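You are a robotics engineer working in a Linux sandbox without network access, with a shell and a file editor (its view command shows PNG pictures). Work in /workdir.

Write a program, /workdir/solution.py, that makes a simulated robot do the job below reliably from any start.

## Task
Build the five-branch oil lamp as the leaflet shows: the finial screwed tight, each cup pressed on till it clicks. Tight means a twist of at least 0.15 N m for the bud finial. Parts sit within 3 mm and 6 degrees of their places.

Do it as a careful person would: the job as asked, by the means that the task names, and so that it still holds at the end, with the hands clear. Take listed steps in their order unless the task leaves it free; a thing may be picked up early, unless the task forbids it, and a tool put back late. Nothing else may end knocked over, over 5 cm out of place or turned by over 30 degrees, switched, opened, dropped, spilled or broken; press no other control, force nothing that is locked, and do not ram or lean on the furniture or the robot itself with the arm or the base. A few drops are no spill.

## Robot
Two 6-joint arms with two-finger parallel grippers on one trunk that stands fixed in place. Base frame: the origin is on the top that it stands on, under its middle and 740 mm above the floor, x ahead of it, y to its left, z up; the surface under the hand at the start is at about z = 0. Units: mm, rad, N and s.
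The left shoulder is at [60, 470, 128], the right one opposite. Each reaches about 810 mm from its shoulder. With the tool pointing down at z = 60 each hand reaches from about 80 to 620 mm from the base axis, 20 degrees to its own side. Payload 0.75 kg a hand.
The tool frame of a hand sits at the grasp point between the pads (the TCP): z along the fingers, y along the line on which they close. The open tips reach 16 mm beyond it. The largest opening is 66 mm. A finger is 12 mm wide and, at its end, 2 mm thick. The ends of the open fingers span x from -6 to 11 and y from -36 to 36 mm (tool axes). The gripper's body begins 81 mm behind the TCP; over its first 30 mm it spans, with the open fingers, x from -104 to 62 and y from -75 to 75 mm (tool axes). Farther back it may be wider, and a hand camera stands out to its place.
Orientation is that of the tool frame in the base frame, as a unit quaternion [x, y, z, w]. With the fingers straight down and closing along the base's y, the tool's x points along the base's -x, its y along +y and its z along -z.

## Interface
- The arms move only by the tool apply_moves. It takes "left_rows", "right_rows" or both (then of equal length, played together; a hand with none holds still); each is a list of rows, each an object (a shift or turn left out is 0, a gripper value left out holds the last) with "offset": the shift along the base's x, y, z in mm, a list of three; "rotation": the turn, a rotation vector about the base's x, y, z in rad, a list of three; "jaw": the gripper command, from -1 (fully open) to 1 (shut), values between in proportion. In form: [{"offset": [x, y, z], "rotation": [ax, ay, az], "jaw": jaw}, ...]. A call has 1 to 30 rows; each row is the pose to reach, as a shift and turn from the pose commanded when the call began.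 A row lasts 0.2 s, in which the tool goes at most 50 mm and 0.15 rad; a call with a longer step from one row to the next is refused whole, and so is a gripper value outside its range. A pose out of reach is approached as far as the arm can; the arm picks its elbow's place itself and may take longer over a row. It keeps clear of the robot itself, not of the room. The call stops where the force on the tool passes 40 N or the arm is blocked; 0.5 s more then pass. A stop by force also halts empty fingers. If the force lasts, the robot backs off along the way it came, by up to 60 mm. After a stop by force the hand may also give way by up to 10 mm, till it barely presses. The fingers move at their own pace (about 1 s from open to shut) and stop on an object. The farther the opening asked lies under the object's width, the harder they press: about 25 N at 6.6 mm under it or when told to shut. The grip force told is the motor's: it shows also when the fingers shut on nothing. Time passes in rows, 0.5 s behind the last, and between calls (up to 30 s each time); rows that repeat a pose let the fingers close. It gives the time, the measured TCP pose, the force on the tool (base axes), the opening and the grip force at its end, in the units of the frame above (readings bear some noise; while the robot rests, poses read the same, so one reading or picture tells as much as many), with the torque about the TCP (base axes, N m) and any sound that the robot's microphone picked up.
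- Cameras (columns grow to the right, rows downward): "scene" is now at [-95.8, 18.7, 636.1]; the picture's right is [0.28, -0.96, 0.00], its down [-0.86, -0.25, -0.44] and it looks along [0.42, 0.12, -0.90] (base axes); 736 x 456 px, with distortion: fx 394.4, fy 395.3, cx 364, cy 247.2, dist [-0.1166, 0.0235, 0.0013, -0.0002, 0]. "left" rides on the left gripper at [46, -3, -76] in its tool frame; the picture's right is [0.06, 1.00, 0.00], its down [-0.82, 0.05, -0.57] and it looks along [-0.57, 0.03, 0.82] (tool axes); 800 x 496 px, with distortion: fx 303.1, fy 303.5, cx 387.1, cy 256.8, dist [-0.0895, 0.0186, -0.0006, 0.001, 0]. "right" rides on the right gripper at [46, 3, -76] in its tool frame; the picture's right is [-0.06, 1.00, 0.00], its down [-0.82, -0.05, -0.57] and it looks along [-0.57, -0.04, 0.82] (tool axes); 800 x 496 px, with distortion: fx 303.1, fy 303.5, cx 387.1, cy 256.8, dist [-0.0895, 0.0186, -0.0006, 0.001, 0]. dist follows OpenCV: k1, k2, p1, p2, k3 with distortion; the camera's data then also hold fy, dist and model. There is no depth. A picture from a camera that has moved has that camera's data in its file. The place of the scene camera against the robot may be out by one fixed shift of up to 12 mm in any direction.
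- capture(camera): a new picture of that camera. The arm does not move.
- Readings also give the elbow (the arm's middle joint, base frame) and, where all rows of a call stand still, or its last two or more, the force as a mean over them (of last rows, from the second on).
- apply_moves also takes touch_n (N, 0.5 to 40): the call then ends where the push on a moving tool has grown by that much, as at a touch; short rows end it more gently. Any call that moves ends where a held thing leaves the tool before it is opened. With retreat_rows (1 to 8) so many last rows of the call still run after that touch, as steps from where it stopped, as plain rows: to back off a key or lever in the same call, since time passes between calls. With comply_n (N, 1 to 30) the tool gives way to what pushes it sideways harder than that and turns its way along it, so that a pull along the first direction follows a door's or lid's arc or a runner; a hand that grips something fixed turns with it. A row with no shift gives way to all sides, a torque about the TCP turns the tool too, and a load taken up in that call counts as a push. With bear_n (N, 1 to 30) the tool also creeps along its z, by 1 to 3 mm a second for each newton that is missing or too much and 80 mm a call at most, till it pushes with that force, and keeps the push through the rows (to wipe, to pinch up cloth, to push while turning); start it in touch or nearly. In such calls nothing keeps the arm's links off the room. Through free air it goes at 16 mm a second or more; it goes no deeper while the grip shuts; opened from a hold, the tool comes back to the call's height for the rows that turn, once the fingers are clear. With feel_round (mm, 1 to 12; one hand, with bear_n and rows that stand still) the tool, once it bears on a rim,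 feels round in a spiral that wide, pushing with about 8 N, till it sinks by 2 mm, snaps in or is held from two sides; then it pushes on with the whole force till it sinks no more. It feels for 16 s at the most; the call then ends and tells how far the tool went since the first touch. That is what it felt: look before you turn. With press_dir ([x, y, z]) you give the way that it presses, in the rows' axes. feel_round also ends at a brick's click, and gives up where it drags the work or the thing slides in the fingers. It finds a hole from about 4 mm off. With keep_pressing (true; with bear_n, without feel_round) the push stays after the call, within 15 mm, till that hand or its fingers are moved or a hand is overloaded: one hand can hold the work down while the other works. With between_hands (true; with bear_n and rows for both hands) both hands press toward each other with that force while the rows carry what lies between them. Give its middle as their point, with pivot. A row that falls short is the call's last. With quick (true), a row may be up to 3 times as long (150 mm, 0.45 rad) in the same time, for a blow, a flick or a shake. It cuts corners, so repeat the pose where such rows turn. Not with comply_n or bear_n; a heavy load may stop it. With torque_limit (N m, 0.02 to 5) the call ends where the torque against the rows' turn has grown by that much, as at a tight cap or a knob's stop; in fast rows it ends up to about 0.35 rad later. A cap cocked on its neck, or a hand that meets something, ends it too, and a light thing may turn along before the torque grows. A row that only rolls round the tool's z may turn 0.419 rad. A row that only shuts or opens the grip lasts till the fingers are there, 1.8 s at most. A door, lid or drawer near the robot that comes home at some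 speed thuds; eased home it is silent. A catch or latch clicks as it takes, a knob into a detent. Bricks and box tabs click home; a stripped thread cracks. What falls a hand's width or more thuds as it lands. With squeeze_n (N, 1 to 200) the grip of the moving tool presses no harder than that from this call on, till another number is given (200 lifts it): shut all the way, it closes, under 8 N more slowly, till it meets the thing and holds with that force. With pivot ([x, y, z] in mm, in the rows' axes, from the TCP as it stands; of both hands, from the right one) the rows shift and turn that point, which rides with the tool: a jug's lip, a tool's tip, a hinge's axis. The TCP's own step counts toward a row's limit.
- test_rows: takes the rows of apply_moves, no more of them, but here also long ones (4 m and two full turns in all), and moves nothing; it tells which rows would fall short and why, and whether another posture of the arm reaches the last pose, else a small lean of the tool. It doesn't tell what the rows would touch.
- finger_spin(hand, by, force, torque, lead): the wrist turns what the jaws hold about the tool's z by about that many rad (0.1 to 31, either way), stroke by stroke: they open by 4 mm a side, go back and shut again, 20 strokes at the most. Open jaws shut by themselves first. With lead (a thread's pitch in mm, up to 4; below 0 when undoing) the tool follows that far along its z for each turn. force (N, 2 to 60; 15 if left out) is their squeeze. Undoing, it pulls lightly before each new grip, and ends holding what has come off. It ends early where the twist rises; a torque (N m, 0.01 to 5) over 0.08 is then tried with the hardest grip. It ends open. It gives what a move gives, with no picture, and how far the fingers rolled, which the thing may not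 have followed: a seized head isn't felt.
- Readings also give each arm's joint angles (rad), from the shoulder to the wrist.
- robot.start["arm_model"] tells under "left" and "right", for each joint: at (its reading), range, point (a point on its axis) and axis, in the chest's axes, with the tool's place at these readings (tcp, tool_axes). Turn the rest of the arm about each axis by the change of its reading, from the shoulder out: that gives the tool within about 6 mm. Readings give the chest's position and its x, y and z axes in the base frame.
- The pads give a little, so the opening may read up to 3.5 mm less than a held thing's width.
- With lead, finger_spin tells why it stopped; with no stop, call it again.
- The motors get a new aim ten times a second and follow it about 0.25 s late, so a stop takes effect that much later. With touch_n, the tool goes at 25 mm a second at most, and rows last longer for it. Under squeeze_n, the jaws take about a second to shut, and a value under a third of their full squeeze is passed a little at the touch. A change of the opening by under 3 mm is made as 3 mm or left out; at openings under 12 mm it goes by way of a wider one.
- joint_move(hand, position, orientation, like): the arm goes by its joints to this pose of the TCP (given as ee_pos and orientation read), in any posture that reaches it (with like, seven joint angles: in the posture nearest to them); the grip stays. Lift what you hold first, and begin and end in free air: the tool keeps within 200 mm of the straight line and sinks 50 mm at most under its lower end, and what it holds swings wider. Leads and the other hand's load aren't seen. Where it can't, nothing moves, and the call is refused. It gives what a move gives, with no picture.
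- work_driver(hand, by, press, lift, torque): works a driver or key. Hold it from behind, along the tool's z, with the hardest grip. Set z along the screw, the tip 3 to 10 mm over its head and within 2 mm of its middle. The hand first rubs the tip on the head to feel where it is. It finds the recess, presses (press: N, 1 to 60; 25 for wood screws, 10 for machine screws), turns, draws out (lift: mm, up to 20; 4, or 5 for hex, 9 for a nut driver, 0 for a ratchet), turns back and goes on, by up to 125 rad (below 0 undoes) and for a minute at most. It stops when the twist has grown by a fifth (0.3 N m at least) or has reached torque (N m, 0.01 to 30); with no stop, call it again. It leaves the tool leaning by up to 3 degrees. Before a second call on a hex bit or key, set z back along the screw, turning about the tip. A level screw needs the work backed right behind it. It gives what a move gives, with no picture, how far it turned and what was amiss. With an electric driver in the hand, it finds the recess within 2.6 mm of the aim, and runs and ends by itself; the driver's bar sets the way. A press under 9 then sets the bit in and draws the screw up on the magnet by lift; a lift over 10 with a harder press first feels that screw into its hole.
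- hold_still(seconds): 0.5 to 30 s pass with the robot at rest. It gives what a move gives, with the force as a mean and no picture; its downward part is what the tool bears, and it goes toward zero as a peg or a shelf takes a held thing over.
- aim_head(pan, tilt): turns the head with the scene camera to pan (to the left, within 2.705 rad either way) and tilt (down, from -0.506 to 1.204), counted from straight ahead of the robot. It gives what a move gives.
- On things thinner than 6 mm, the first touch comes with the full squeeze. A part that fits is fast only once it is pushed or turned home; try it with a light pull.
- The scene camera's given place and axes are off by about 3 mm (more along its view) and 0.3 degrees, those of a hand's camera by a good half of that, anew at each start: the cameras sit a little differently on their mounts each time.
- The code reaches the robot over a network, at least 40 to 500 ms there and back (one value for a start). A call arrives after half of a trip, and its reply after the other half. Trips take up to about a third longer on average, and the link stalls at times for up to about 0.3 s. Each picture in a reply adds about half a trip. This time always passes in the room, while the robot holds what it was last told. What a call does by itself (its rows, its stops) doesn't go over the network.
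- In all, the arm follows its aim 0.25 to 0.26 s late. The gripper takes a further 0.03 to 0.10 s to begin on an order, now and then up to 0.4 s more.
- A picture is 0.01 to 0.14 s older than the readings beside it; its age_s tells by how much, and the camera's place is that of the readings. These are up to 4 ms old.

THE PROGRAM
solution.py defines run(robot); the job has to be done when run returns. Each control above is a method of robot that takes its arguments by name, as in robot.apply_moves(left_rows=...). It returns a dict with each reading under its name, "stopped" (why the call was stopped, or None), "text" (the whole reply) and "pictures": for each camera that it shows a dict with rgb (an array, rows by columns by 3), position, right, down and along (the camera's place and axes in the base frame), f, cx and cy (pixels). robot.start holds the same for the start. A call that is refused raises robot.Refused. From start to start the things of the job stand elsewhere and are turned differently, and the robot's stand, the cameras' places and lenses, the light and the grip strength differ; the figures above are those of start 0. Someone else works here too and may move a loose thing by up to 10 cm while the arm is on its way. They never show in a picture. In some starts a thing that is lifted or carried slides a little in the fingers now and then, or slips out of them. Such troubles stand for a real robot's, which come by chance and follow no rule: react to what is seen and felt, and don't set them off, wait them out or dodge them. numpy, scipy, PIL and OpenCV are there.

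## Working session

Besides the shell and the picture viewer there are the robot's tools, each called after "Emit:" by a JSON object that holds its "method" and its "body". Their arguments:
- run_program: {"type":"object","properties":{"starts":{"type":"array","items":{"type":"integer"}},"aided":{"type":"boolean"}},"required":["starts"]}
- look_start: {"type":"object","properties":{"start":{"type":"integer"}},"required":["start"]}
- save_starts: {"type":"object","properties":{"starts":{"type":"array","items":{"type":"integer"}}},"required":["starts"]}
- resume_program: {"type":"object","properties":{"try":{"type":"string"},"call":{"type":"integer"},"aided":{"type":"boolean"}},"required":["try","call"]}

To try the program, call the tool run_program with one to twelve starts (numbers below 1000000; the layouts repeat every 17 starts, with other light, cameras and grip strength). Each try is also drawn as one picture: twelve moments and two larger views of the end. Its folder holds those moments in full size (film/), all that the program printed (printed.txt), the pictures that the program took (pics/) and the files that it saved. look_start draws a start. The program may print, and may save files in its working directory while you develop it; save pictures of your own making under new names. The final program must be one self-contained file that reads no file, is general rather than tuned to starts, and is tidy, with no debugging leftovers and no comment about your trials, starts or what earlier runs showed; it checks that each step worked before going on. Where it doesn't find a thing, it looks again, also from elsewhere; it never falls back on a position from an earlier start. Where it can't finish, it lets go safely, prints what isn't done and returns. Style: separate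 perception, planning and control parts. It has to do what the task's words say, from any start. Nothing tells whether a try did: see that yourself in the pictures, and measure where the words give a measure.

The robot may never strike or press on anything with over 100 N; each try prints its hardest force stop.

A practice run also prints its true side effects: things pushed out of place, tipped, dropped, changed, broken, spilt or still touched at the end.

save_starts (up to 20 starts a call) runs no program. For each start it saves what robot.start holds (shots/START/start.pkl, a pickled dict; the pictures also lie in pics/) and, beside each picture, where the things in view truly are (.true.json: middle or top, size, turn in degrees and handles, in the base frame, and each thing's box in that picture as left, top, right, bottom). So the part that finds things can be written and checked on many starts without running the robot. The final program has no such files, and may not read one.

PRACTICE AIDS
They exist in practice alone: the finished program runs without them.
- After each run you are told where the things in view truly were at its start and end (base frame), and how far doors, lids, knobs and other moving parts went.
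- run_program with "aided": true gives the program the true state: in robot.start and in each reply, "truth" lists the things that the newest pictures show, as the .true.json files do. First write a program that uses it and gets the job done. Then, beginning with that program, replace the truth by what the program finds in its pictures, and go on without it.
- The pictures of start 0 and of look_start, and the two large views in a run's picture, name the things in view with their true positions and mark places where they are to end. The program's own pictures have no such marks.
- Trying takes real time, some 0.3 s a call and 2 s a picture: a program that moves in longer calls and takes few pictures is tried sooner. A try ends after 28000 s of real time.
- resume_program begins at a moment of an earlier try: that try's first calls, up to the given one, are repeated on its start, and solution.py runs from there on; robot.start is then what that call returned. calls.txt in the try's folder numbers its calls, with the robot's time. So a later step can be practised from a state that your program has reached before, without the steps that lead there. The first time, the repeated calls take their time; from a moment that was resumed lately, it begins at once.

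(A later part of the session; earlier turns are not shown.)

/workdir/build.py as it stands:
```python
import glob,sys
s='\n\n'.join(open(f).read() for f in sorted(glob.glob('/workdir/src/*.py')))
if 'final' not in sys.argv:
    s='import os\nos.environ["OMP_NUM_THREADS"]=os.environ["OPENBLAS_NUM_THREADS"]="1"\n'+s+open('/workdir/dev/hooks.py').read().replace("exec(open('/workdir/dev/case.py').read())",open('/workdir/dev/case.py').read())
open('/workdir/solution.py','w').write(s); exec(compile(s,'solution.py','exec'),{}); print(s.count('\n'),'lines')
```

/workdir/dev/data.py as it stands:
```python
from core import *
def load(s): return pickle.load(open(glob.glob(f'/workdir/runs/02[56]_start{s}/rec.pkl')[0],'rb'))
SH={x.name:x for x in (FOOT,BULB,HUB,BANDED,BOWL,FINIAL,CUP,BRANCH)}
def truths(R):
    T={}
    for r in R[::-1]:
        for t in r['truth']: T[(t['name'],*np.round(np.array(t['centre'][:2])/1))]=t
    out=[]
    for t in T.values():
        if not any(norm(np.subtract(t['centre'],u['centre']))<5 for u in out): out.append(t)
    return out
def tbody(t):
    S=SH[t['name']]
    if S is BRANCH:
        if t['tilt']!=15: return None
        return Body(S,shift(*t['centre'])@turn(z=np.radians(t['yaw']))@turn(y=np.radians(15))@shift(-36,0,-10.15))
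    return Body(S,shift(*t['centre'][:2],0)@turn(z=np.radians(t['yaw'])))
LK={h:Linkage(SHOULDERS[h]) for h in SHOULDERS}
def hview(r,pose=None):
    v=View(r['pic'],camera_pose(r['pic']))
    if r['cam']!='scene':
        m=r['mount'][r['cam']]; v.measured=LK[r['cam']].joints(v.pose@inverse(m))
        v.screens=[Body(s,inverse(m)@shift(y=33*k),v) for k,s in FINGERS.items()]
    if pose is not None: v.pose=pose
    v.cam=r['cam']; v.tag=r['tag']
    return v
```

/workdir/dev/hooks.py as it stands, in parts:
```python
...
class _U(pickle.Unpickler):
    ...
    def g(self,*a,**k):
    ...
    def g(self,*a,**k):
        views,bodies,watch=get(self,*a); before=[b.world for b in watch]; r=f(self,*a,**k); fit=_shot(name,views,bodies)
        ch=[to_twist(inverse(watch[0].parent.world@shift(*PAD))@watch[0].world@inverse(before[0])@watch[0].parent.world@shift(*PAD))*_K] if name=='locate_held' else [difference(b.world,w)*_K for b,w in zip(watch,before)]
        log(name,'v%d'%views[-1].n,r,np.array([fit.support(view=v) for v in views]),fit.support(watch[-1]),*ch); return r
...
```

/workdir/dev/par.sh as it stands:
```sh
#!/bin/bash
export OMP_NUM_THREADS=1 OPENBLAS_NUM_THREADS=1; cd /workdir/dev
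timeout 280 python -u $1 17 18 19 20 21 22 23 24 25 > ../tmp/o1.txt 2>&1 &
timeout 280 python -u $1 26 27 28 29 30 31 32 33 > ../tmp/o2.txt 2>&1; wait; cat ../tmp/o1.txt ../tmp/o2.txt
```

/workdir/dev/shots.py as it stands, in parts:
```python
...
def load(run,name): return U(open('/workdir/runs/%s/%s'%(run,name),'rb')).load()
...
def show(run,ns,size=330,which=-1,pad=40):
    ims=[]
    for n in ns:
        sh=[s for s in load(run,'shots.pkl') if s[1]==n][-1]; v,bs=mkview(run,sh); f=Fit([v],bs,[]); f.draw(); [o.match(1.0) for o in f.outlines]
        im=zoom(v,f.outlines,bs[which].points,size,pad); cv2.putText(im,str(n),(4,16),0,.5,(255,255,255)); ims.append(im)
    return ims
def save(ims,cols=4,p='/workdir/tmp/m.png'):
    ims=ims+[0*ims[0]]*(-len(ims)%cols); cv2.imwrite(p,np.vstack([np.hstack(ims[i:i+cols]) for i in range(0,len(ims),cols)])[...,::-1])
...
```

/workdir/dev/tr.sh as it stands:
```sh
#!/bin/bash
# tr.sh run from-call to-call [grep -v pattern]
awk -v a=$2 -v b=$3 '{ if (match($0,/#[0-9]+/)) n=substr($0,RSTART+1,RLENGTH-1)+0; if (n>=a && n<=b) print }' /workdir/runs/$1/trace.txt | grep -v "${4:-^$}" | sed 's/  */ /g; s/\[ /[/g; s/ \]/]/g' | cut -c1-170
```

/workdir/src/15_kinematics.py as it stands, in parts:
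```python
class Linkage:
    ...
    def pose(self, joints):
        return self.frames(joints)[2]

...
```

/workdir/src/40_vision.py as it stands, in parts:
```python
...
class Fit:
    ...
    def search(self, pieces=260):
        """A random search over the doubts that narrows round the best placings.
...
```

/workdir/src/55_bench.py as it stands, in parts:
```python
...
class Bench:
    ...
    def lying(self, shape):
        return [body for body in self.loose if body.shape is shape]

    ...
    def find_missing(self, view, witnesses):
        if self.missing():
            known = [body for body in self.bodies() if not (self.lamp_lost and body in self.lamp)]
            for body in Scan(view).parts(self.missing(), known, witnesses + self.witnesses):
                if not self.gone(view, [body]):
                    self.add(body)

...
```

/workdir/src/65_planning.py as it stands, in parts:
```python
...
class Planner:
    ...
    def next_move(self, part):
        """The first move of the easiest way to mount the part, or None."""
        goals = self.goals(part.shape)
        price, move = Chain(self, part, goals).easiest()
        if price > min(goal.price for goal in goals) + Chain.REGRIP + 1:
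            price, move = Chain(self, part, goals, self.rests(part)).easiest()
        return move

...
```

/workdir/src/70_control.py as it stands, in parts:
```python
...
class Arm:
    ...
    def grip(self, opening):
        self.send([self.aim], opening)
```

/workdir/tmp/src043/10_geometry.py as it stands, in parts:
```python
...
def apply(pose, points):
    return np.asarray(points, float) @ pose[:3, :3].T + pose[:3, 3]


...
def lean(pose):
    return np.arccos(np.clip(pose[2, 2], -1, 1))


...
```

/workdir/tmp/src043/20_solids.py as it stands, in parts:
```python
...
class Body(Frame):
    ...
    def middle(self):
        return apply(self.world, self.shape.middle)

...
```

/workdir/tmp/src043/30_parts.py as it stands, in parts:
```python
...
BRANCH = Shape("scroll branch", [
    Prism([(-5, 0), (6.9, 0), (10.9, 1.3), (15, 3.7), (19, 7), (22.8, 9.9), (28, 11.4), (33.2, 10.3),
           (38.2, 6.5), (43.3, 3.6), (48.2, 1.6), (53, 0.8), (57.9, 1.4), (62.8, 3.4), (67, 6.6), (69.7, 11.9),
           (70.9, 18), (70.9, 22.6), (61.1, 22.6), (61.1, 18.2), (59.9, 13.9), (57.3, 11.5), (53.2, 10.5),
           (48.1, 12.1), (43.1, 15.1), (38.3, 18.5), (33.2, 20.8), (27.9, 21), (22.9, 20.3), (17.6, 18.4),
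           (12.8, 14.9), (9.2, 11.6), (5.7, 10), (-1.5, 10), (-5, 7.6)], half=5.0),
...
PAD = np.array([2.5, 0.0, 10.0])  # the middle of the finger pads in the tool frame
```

```bash
cd /workdir/dev; ./tr.sh 043_start37 909 914 | grep locate; ./tr.sh 043_start36 1063 1068 | grep 'locate\|grip'; ./tr.sh 043_start41 973 977 | grep 'locate\|fasten'; python - <<'E'
from shots import *
save(show('043_start37',[911])+show('043_start36',[1065])+show('043_start41',[975]),3)
E
```

```text
 locate_lamp v911 True [0.87 0.85] 0.82 [-0.25 0.05 0.16 0. 0. 0.] [-0.27 0.18 0.06 0.07 0. 0.07]
 locate v911 True [0.85 0.79] 0.82 [-0.27 0.18 0.06 0.07 0. 0.07]
 locate_lamp v1065 True [0.84 0.84] 0.77 [-0.05 0.12 -0.54 0. 0. 0.] [-0.09 -0.01 -0.1 -0.53 -0.31 0.39]
 locate v1065 True [0.78 0.76] 0.77 [-0.09 -0.01 -0.1 -0.53 -0.31 0.39]
 locate_lamp v975 True [0.86 0.9] 0.82 [-0.18 0.12 -0.35 0. 0. 0.] [-0.25 0.2 -0.03 0.13 0.17 0.14]
 locate v975 True [0.8 0.84] 0.82 [-0.25 0.2 -0.03 0.13 0.17 0.14]
```

View /workdir/tmp/m.png

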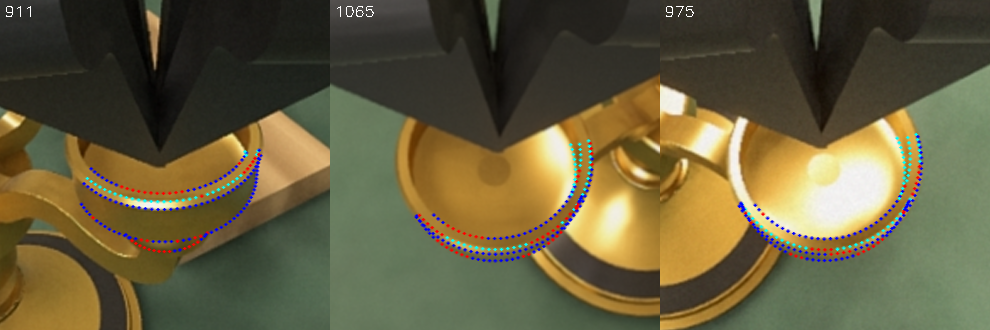

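```bash
cd /workdir/dev; export OMP_NUM_THREADS=1 OPENBLAS_NUM_THREADS=1; cat t_survey.py | head -40; cat > t_st.py <<'E'
from shots import *
import re
def state(run,n):
    fs=sorted((int(re.findall(r'state_(\d+)',f)[0]),os.path.basename(f)) for f in glob.glob('/workdir/runs/%s/state_*_step.pkl'%run))
    j=load(run,[f for k,f in fs if k<=n][-1])[0]
    for a in j.fitter.arms: a.linkage.barred=getattr(a.linkage,'barred',[]); a.joints=a.parking; a.hand.pose=a.linkage.pose(a.joints)
    return j
def desc(m): g=m.grip.pose; return '%s %s grip %s %.2f%s -> %s %s'%(m.arm.name,m.part.middle.round(),apply(g,PAD).round(),np.pi-lean(g),'io'[int(g[0,0]>0)],'seat' if m.station.seat else 'table',m.station.pose[:3,3].round())
if __name__=='__main__':
  for run,n in (('043_start34',734),('043_start38',731)):
    j=state(run,n); m=j.planner.next_move(j.bench.lying(BRANCH)[0]); print(m and desc(m))
  run='043_start41'
  for n in (812,817):
    j=state(run,n); v=j.bench.witnesses[0]; old=list(j.bench.loose); j.bench.find_missing(v,[v]); print([(b.middle.round(),lean(b.world)) for b in j.bench.loose if b not in old])
E
python t_st.py; sed -i 's/timeout 280/timeout 500/g' par.sh; ./par.sh t_plan.py | grep -c 'FAIL\|X(\|UNF\|V[01]'; cat ../tmp/o[12].txt | awk '{printf "%s:%d ", $1, gsub(/~/,"")}'
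```

```text
from data import *
cv2.setNumThreads(1)
class A: pass
ORDER=os.environ.get('ORDER','bdacefgh')
def dump(o,path):
    class P(pickle.Pickler):
        def persistent_id(s,x): return SHAPES.index(x) if isinstance(x,Shape) else None
    with open(path,'wb') as f: P(f).dump(o)
SHAPES=[FOOT,BULB,HUB,BANDED,BOWL,FINIAL,CUP,BRANCH,BOARD,LEAFLET,MAST,ARM_BASE]
for s in map(int,sys.argv[1:]):
    t0=time.process_time(); R=load(s); T=truths(R); v=hview(R[0]); B=Bench(); B.review_furniture(v); B.review(v); S=Survey(B,v); arms={}
    for h in LK:
        a=arms[h]=A(); a.linkage=Linkage(SHOULDERS[h],R[0]['mount'][h])
        for tag in ORDER:
            w=hview(next(r for r in R if r['cam']==h and r['tag']==tag)); a.joints=w.measured; w.pose=a.linkage.camera(a.joints); S.add(a,w)
    t1=time.process_time(); S.finish(); f=S.adjust(); P=B.loose+B.lamp; bad=[]; X=[];Y=[]
    for t in T:
        b=min(P,key=lambda b:norm(b.middle-t['centre'])); e=norm(b.middle-t['centre'])
        yaw=np.degrees(wrap((heading(b.world[:3,0])-np.radians(t['yaw']))*(5 if b.shape is HUB else 1)))/(5 if b.shape is HUB else 1) if b.shape in(HUB,BRANCH) else 0
        if b.shape.name!=t['name'] or e>12 or abs(yaw)>5 or abs(np.degrees(lean(b.world))-t['tilt'])>4 or f.support(b)<.6 or t['tilt'] not in (0,15): bad.append((t['name'],t['centre'][2],t['tilt'],b.shape.name,round(e),round(yaw),round(np.degrees(lean(b.world))),round(float(f.support(b)),2)))
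        if b.shape is not BRANCH: X.append(complex(*b.world[:2,3])); Y.append(complex(*t['centre'][:2]))
    k=np.polyfit(Y,X,1)
    print(s,len(P),'t %.0f+%.0f'%(t1-t0,time.process_time()-t1),'minview %.2f'%min(f.support(view=w) for w in f.views),'scale %.4f rot %.2f'%(abs(k[0]),np.degrees(np.angle(k[0]))),np.round(k[1],1),'rms %.2f'%np.std(np.polyval(k,Y)-X),bad)
    pickle.dump(dict(bodies=[(SHAPES.index(b.shape),b.world) for b in B.bodies()[3:]],errors={h:a.linkage.errors for h,a in arms.items()},scene=v.pose),open(f'/workdir/tmp/sv{ORDER}{s}.pkl','wb'))
left [251. 519.  14.] grip [28.  0. 16.] 0.50o -> table [ 68. 219.  13.]
left [185. 412.  14.] grip [66.  0. 26.] 0.30i -> table [ 81. 232.  13.]
[(array([ 192., -265.,   13.]), np.float64(0.0))]
[(array([ 300., -141.,   13.]), np.float64(0.0))]
0
0:5 1:7 2:4 3:6 4:6 5:4 6:3 7:3 8:5 9:5 10:5 11:3 12:4 13:7 14:4 15:4 16:9 
```

```bash
cd /workdir/dev; sed -e "s/B.review_furniture(v); //; s/'bdacefgh'/'bdcfgh'/; /pickle.dump(dict/d; s/a.joints=w.measured/a.joints=LK[h].joints(w.pose@inverse(a.linkage.mount))/" t_survey.py > t_survey2.py; sed -n 20,30p data.py; ./par.sh t_survey2.py | sed 's/scroll //g' | cut -c1-220
```

```text
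    v=View(r['pic'],camera_pose(r['pic']))
    if r['cam']!='scene':
        m=r['mount'][r['cam']]; v.measured=LK[r['cam']].joints(v.pose@inverse(m))
        v.screens=[Body(s,inverse(m)@shift(y=33*k),v) for k,s in FINGERS.items()]
    if pose is not None: v.pose=pose
    v.cam=r['cam']; v.tag=r['tag']
    return v
17 16 t 22+25 minview 0.77 scale 0.9993 rot -0.45 (3-1.5j) rms 0.29 []
18 16 t 21+22 minview 0.77 scale 0.9989 rot -0.07 (1.4+0.2j) rms 0.38 []
19 16 t 19+25 minview 0.80 scale 0.9994 rot 0.29 (-2.3-0.7j) rms 0.30 [('branch', 27.0, 5, 'branch', 5, 1, 4, 0.88)]
20 16 t 20+26 minview 0.80 scale 0.9985 rot -0.05 (1.1-0j) rms 0.32 []
21 16 t 22+31 minview 0.80 scale 0.9999 rot 0.14 (0.7+0.3j) rms 0.51 [('branch', 8.0, 83, 'branch', 2, 0, 83, 0.8)]
22 16 t 20+26 minview 0.77 scale 0.9998 rot -0.47 (5.3+1.6j) rms 0.34 []
23 16 t 22+28 minview 0.84 scale 1.0007 rot -0.38 (0.3-2.9j) rms 0.28 [('branch', 8.0, 83, 'branch', 6, -1, 82, 0.88)]
24 16 t 21+29 minview 0.84 scale 0.9993 rot 0.43 (2.2-1.4j) rms 0.36 [('branch', 27.0, 6, 'branch', 1, 0, 6, 0.84)]
25 16 t 20+25 minview 0.78 scale 0.9995 rot 0.18 (2.6-0.9j) rms 0.36 [('branch', 16.0, 11, 'branch', 1, 0, 12, 0.87), ('branch', 27.0, 6, 'branch', 2, 0, 5, 0.84)]
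26 16 t 21+26 minview 0.81 scale 1.0001 rot 0.02 (0.9-0.8j) rms 0.43 [('branch', 8.0, 83, 'branch', 1, 1, 83, 0.84)]
27 16 t 19+23 minview 0.83 scale 0.9997 rot -0.17 (3.9+2.6j) rms 0.39 []
28 16 t 20+23 minview 0.81 scale 1.0010 rot -0.50 (-2.4+1.1j) rms 0.32 []
29 16 t 18+25 minview 0.81 scale 1.0007 rot -0.06 (-4.8+2.8j) rms 0.46 [('branch', 28.0, 4, 'branch', 5, 0, 3, 0.81), ('branch', 27.0, 6, 'branch', 4, 0, 6, 0.84)]
30 16 t 22+24 minview 0.73 scale 0.9993 rot 0.09 (2.2+0.9j) rms 0.52 [('branch', 8.0, 83, 'branch', 2, 1, 84, 0.83)]
31 16 t 22+29 minview 0.82 scale 1.0004 rot -0.08 (2.6+1.1j) rms 0.37 []
32 16 t 21+25 minview 0.86 scale 0.9996 rot -0.18 (-3.6-2.8j) rms 0.30 [('branch', 8.0, 83, 'branch', 4, 0, 84, 0.85)]
33 16 t 21+27 minview 0.83 scale 0.9993 rot -0.27 (8.6+2.3j) rms 0.43 [('branch', 8.0, 83, 'branch', 9, 1, 82, 0.85), ('branch', 8.0, 83, 'branch', 9, -1, 82, 0.88)]
```

```bash
cd /workdir/dev; cat > st.py <<'E'
import sys,re,glob
for run in sorted(glob.glob('/workdir/runs/%s_*'%sys.argv[1])):
    out=[]; tw=[]; pushes=[]; part=''
    for l in open(run+'/trace.txt'):
        w=l.split()
        if not w: continue
        if w[0]=='perform': part=re.search(r'(bulb|hub|banded|bowl|finial|branch|cup)',l)[1]; out.append(' '+dict(bulb='B',hub='H',banded='D',bowl='O',finial='f',branch='S',cup='C')[part]+('~' if 'table' in l else ''))
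        elif w[0]=='sink' and not out[-1].endswith('~'): out.append('.')
        elif w[0]=='feed': out.append('.')
        elif w[0]=='slide_foot': out.append(' slide')
        elif w[0] in('verify','search','put_away'): out.append('['+w[0]+']')
        elif w[0]=='fasten': out.append('+'); pushes=[]
        elif w[0]=='.push' and out[-1]=='+': pushes.append(float(re.search(r'F \[(.*?)\]',l)[1].split()[2]))
        elif w[0]=='.roll': tw.append(float(w[4]))
        elif 'SETBACK' in l: out.append('!')
        elif 'heard' in l: out.append('*%.0f'%max(pushes+[0]) if 'snap' in l else '('+' '.join(w[2:-1])+')')
    print(run[-7:],''.join(out),'| tw',len(tw),*tw[-4:])
E
python st.py 043 | cut -c1-250
```

```text
start34  slide B. H. D. O. f~ f..+ S~ S. S. S~ S. S. S!! S!! S! S!! S!! S! S! S!! S!! S! | tw 112 0.19 0.25 0.24 0.36
start35  slide B. H. D. O. f~ f..+ S~ S.. S. S. S~ S. S~ S. C.+*17 C.+*18 C.+*17 C~ C.+*19 C~ C.+*16 | tw 106 0.04 0.0 0.3 0.33
start36  slide! B. H. D. O. f! f..+ S~ S.. S~ S. S~ S. S~! S~! S~ S. S~ S. C.+*14 C.+*17 C! C.+*18 C.+*16 C.+*16 | tw 108 0.18 0.22 0.24 0.29
start37  slide! slide! slide B. H. D. O! O. f~ f...+ S. S~ S. S. S~ S. S~ S. C.+*17 C.+*17 C.+*19 C.+*17 C~ C.+*15 | tw 109 0.09 0.24 0.26 0.29
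start38  C~! slide! B. H. D. O. f..+ S~ S. S. S~ S. S~ S. S~! S~!! S~!! S~!! S~!! S~!! S~!! S~!! S~! | tw 110 0.17 0.21 0.27 0.32
start39  slide B. H. D. O. f..+ S~ S. S... S. S~ S. S~ S.. C.+*16 C.+*16 C.+*18 C.+*18 C.+*18 | tw 109 0.18 0.22 0.3 0.35
start41  B. H! H. D. O. f..+ S. S~ S. S~ S. S~ S. S~! S~ S~ S. C! C! C! C.+*17 C.+*16 C.+*16!!!!!!!! C~!!!!!!!! | tw 111 0.0 0.2 0.26 0.29
start42  B. H. D. O. f~ f..+ S~ S. S.. S~ S. S. S~ S. C.+*14 C.+*16 C.+*18 C.+*18 C~ C.+*15 | tw 109 0.2 0.22 0.26 0.36
start43  B. H. D. O. f..+ S. S~ S~ S. S~ S~ S. S~ S. S~ S. C.+*16 C.+*18 C.+*17 C.+*15 C.+*15 | tw 109 0.18 0.25 0.26 0.36
start45  slide B. H. D. O. f..+ S. S. S~ S. S~ S. S~ S. C.+*16 C.+*15 C.+*18 C.+*19 C.+*18 | tw 113 0.16 0.23 0.28 0.34
start46  slide!!!!!!!!!!!!!!!!!!!! | tw 0
start48  S~! slide! slide!!!!!!!!!!!!!!!!!! | tw 0
```

```bash
cd /workdir; ls; wc -l src/*.py; cat dev/case.py; ls runs | tail -15
```

```text
build.py
dev
old
pics
runs
shots
solution.py
src
start0
tmp
   115 src/10_geometry.py
    69 src/15_kinematics.py
   271 src/20_solids.py
    88 src/30_parts.py
   284 src/40_vision.py
   216 src/50_finding.py
   249 src/55_bench.py
    70 src/60_grips.py
   357 src/65_planning.py
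   218 src/70_control.py
   129 src/75_scout.py
   126 src/80_porter.py
   191 src/85_fitter.py
   127 src/90_job.py
  2510 total
RESUME=None; LIMIT=1600
040_start6
041_start6
042_start6
043_start34
043_start35
043_start36
043_start37
043_start38
043_start39
043_start41
043_start42
043_start43
043_start45
043_start46
043_start48
```

```bash
cd /workdir; python build.py; df -h . | tail -1; du -sh runs; cat src/90_job.py src/85_fitter.py
```

```text
2658 lines
/dev/vda        252G  9.2G   72G  12% /
7.8G	runs
# ======================================================================================
# The job
# ======================================================================================


class Job:
    """Builds the lamp in the leaflet's order; every step begins with a fresh look at how things stand."""

    PATIENCE = 16  # steps in a row that may leave the lamp as it was
    MOST_SLIDES, MOST_FASTENINGS = 5, 4

    def __init__(self, robot):
        self.fitter = Fitter(robot)
        self.bench, self.planner = self.fitter.bench, self.fitter.planner
        self.setbacks = (Setback, robot.Refused)
        self.mishaps = 0  # steps in a row that ended in a setback
        self.slides, self.finished = 0, False

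    def attempt(self, action):
        try:
            if self.mishaps:
                self.fitter.retreat()
            action()
            self.mishaps = 0
        except self.setbacks as setback:
            print(f"Setback: {setback}")
            self.mishaps += 1
        return not self.mishaps

    def make(self, skill, move):
        """Carries a move out; a way to hold the part that fails comes dearer the next time."""
        try:
            skill(move)
        except Setback:
            self.planner.grudges[move.arm, move.grip] += 0.5
            raise

    def empty_hands(self):
        for arm in self.fitter.arms:
            if arm.held:
                self.fitter.take_stock()
                self.fitter.put_away(arm)
        self.fitter.take_stock()

    def step(self):
        bench = self.bench
        if not self.fitter.surveyed:
            self.fitter.survey()
        self.empty_hands()
        if bench.doubted and not bench.lamp_lost:
            self.fitter.verify(bench.doubted.pop())
        shape = FOOT if bench.lamp_lost else bench.next_shape()
        if shape is FOOT or not self.fasten():
            if shape is None:
                self.fitter.check_lamp()
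                self.finished = True
            elif not bench.lying(shape) or self.mishaps % 3 == 2:
                self.fitter.search(shape)
            elif not self.arrange(shape):
                self.mount(shape)
                self.fasten()

    def fasten(self):
        """Screws tight or presses home what is only set on so far; tells whether there was such a part."""
        for part, tries in self.bench.unfastened.items():
            if tries < self.MOST_FASTENINGS and (move := self.planner.reach(part, FASTENING[part.shape])):
                self.make(self.fitter.fasten, move)
                return True
        return False

    def arrange(self, shape):
        """Brings the lamp within easy reach, and parts out from under the branches to come; tells whether it did."""
        bench, planner, moves = self.bench, self.planner, ()
        first_branch = shape is BRANCH and not bench.mounted(BRANCH)
        if first_branch:
            self.fitter.examine(*bench.mounted(HUB))
            self.fitter.park(self.fitter.arms)
        if (shape is BULB or first_branch) and self.slides < self.MOST_SLIDES:
            step, blocking = planner.best_stand()
            track = [Body(FOOT, shift(*share * step) @ bench.foot.world) for share in (0.5, 1)]
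            moves = (planner.move_aside(part, track) for part in blocking)
            if step.any() and not blocking and (move := planner.reach(bench.foot, GRIPS[FOOT], step)):
                self.slides += 1
                self.make(self.fitter.slide_foot, move)
                return True
        if shape is BRANCH:
            moves = chain(moves, map(planner.move_aside, filter(planner.is_shut_in, bench.loose)))
        if move := next(filter(None, moves), None):
            self.make(self.fitter.perform, move)
        return bool(move)

    def mount(self, shape):
        """Brings a part of that shape one move nearer to its seat, or else clears the room round one."""
        bench, planner = self.bench, self.planner
        parts = sorted(bench.lying(shape), key=lambda part: norm(part.middle - bench.foot.middle))
        neighbours = [body for body in bench.loose if any(0 < norm(body.middle - part.middle) < 100 for part in parts)]
        move = next(filter(None, chain(map(planner.next_move, parts), map(planner.move_aside, neighbours))), None)
        if not move:
            raise Setback(f"there is no way to bring a {shape.name} to its place")
        self.make(self.fitter.perform, move)

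    def work(self):
        built = idle = 0
        while not self.finished and idle < self.PATIENCE:
            self.attempt(self.step)
            idle += 1
            if len(self.bench.lamp) > built:
                built, idle = len(self.bench.lamp), 0
                self.planner.grudges.clear()
        for _ in range(3):
            if self.finished or self.attempt(self.empty_hands):
                break

    def report(self):
        undone = Counter(f"{shape.name} not mounted" for shape in self.bench.kit_without(self.bench.lamp))
        undone.update(f"{part.shape.name} not {'tight' if part.shape is FINIAL else 'heard to click'}"
                      for part in self.bench.unfastened)
        if undone:
            print("Not done: " + ", ".join(f"{count} x {what}" for what, count in undone.items()))
        else:
            print("The lamp is built." if self.finished else "Not done: the last look over the lamp.")


def run(robot):
    job = Job(robot)
    job.work()
    job.report()
# ======================================================================================
# Control, part 4: mounting parts and fastening them
# ======================================================================================


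class Fitter(Porter):
    STROKE = 2.36  # the wrist rolls this far to either side
    # The finial is tight once the twist, which reads about 0.04 N m high, averages this over so many readings.
    TIGHT = ((0.3, 1), (0.24, 3), (0.2, 8))
    HARDEST_PRESS = 32.0
    MOST_STALLS, MOST_SWIVEL = 8, 0.1  # a tenon is set anew after so many idle steps, or such a turn in the fingers

    def gauge(self, arm, station):
        """Measures the seat from three places side by side, and then what is held."""
        room, middle, views = self.planner.room(arm), shift(*station.lead) @ station.pose @ inverse(arm.held.pose), []
        for side in (1, -1):
            across = side * middle[:3, 1]
            arm.glide(shift(*across * room.free_way(middle, across, 40, arm.opening, arm.held, margin=8)) @ middle)
            views.append(arm.look())
            views[-1].screens += arm.load_bodies()
        arm.glide(middle)
        views.append(arm.look())
        self.check_hold(arm, views[-1])
        views[-1].screens += arm.load_bodies()
        bearer = station.seat.parent
        if not self.bench.locate_lamp(views, bearer):
            self.bench.lose(bearer, views[-1])
            raise Setback("the lamp is not where it was")
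        if bearer.shape is BRANCH and not self.bench.sits(bearer, views):
            self.bench.doubted.append(bearer)
            raise Setback("a branch does not show in its socket")

    def poise(self, arm, pose):
        """Holds the part in a pose; one that is round keeps its turn about its axis."""
        if arm.held.shape is not BRANCH:
            pose = pose @ turn(z=heading((inverse(pose) @ arm.held.world)[:3, 0]))
        arm.glide(pose @ inverse(arm.held.pose), 6)

    def check_room(self, move):
        arm = move.arm
        if not self.planner.room(arm).allows(move.station.pose @ inverse(arm.held.pose), move.grip.opening, margin=0):
            raise Setback(f"the {arm.held.shape.name} has slid too far in the fingers")

    def enter(self, arm, mouth, depth):
        """Sets the hole in the held part's underside over a peg whose top is at the mouth (a pose)."""
        ahead = unit(arm.pose[:3, 0] * [1, 1, 0])
        for along, across in ((0, 0), (1.3, 0), (-1.3, 0), (0, 1.3), (0, -1.3), (2.6, 0), (-2.6, 0)):
            self.poise(arm, mouth @ shift(z=10))
            self.check_hold(arm)
            aim = mouth[:3, 3] + along * ahead + across * np.cross(UP, ahead)
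            if self.sink(arm, np.zeros(3), aim, depth, stirs=2):
                self.check_hold(arm)
                if (mouth - arm.held.world)[2, 3] > depth - 1:
                    return
        raise Setback(f"the {arm.held.shape.name} does not go on")

    def leave(self, move, height=0.0):
        """Lets go of the part on its seat."""
        part, seat = move.part, move.station.seat
        yaw = heading((inverse(seat.world) @ part.world)[:, 0])
        part.attach(seat, seat.world @ shift(z=height) @ turn(z=yaw))
        self.bench.mount(part)
        self.release(move.arm, move.grip.opening, FASTENING.get(part.shape, [move.grip])[0].approach)

    def inspect(self, move):
        views = [move.arm.look()]
        if not (self.bench.locate_lamp(views, move.part) and self.bench.sits(move.part, views)):
            self.verify(move.part)

    def stack(self, move):
        """Threads a part onto the rod and leads it down as far as the hand can go."""
        arm, part, seat = move.arm, move.part, move.station.seat
        self.enter(arm, self.bench.foot.world @ shift(z=ROD_TOP), 4)
        height = (part.world - seat.world)[2, 3]
        lowest = max(height - self.planner.room(arm).free_way(arm.pose, -UP, height, move.grip.opening, margin=2), 3)
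        for stride in (8, 14, 22, 32, 42, 50):
            height = max(height - stride, lowest)
            self.poise(arm, seat.world @ shift(z=height))
            if height <= lowest:
                break
        self.leave(move)
        self.inspect(move)

    def start_thread(self, move):
        arm, top = move.arm, self.bench.foot.world @ shift(z=ROD_TOP)
        self.enter(arm, top, 3)
        self.sink(arm, np.zeros(3), top[:3, 3], 8)
        self.stroke(arm, [])
        self.leave(move, height=5)

    def stroke(self, arm, twists):
        """Rolls the wrist to the end of its way, noting the twists; tells whether the finial came tight."""
        while arm.joints[5] < self.STROKE - 0.06:
            arm.roll(min(0.12 if twists and twists[-1] > 0.1 else 0.4, self.STROKE + 0.04 - arm.joints[5]))
            twists.append(abs(arm.torque[2]))
            if any(sum(twists[-count:]) > count * limit for limit, count in self.TIGHT):
                return True
        return False

    def screw(self, move):
        arm, finial, twists = move.arm, move.part, []
        for _ in range(13):
            arm.roll(-FINIAL.period * round((arm.joints[5] + self.STROKE) / FINIAL.period))
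            arm.trim(shift(*(finial.world @ move.grip.pose - arm.pose)[:3, 3]) @ arm.pose, 0.7, 2)
            self.grasp(move)
            tight = self.stroke(arm, twists)
            height = 0 if tight else max(finial.pose[2, 3] - 0.7, 0)
            yaw = heading((inverse(finial.parent.world) @ arm.pose @ inverse(move.grip.pose))[:, 0])
            finial.pose = shift(z=height) @ turn(z=yaw)
            arm.grip(move.grip.opening)
            if tight:
                return True
        return False

    def feed(self, arm, seat):
        """Leads the tenon down its socket, with a look before each step; tells whether it came home.

        Once it is in the socket's mouth it is not steered any more, only stirred where it sticks.
        """
        branch, hold, deepest, stalls = arm.held, arm.held.pose, -np.inf, 0
        while stalls <= self.MOST_STALLS and norm(difference(branch.pose, hold)[3:]) < self.MOST_SWIVEL:
            self.bench.track(branch, arm.look())
            tip = apply(branch.world, -TENON_LENGTH * UP)
            *miss, depth = seat.world[:3, 3] - tip
            stalls, deepest = (0, depth) if depth > deepest + 0.4 else (stalls + 1, deepest)
            if depth > TENON_LENGTH - min(0.7 + 0.5 * stalls, 1.8):
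                return True
            if depth < -1.5 and not stalls:
                arm.retare()
            if depth < 0.8:
                sideways = 0.7 * np.array(miss)
                down = np.clip(-depth / 2, 1, 3) * (norm(miss) < 0.9 + 0.4 * max(-depth, 0))
            else:
                sideways, down = (0, 0), np.clip(min(depth / 2, TENON_LENGTH - depth), 1, 2.5)
            spare_force = np.clip(2 + abs(depth), 3, 8) - arm.pressure
            stir = min(1.2 + 0.3 * stalls, 3) if stalls and depth > -1 else 0
            arm.nudge([*sideways, -np.clip(spare_force / 2, -0.5, down)], tip, stir)
        return False

    def plug(self, move):
        """The push turns the branch's far end down in the fingers, so it is held a little high."""
        arm, seat = move.arm, move.station.seat
        for _ in range(3):
            self.poise(arm, seat.world @ from_twist([0, 0, TENON_LENGTH + 8, 0, -0.025, 0]))
            if self.feed(arm, seat):
                self.leave(move)
                return self.inspect(move)
            arm.glide(shift(z=TENON_LENGTH + 9 + (seat.world - move.part.world)[2, 3]) @ arm.pose, 6)
            self.check_hold(arm)
            self.check_room(move)
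        raise Setback("the tenon does not go in")

    def set_cup(self, move):
        arm, top = move.arm, move.station.seat.world @ shift(z=PIN_TOP - PIN_SEAT)
        self.enter(arm, top, 3)
        self.leave(move, height=1)

    def press(self, move):
        """Pushes a cup home with the tips of the shut fingers on its floor; tells whether it clicked."""
        arm = move.arm
        for _ in range(24):
            if arm.clicked or arm.force[2] > self.HARDEST_PRESS:
                break
            arm.push(-2.0 * UP)
        return arm.clicked

    def fasten(self, move):
        part = move.part
        self.bench.unfastened[part] += 1
        self.close_in(move)
        if self.screw(move) if part.shape is FINIAL else self.press(move):
            del self.bench.unfastened[part]
        self.withdraw(move.arm)
        if part.shape is CUP:
            self.inspect(move)

    def perform(self, move):
        """Picks a part up and sets it down or mounts it."""
        arm, shape, station = move.arm, move.part.shape, move.station
        self.pick(move)
        if station.seat is None:
            return self.set_down(arm, station, move.grip.opening)
        if shape is FINIAL:
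            roll = arm.linkage.joints(station.pose @ move.grip.pose)[5]
            station = station._replace(pose=station.pose @ turn(z=roll + self.STROKE))
        for hand in self.arms:
            hand.clicked = False
        self.carry(arm, station)
        self.gauge(arm, station)
        self.check_room(move)
        {FINIAL: self.start_thread, BRANCH: self.plug, CUP: self.set_cup}.get(shape, self.stack)(move)
```

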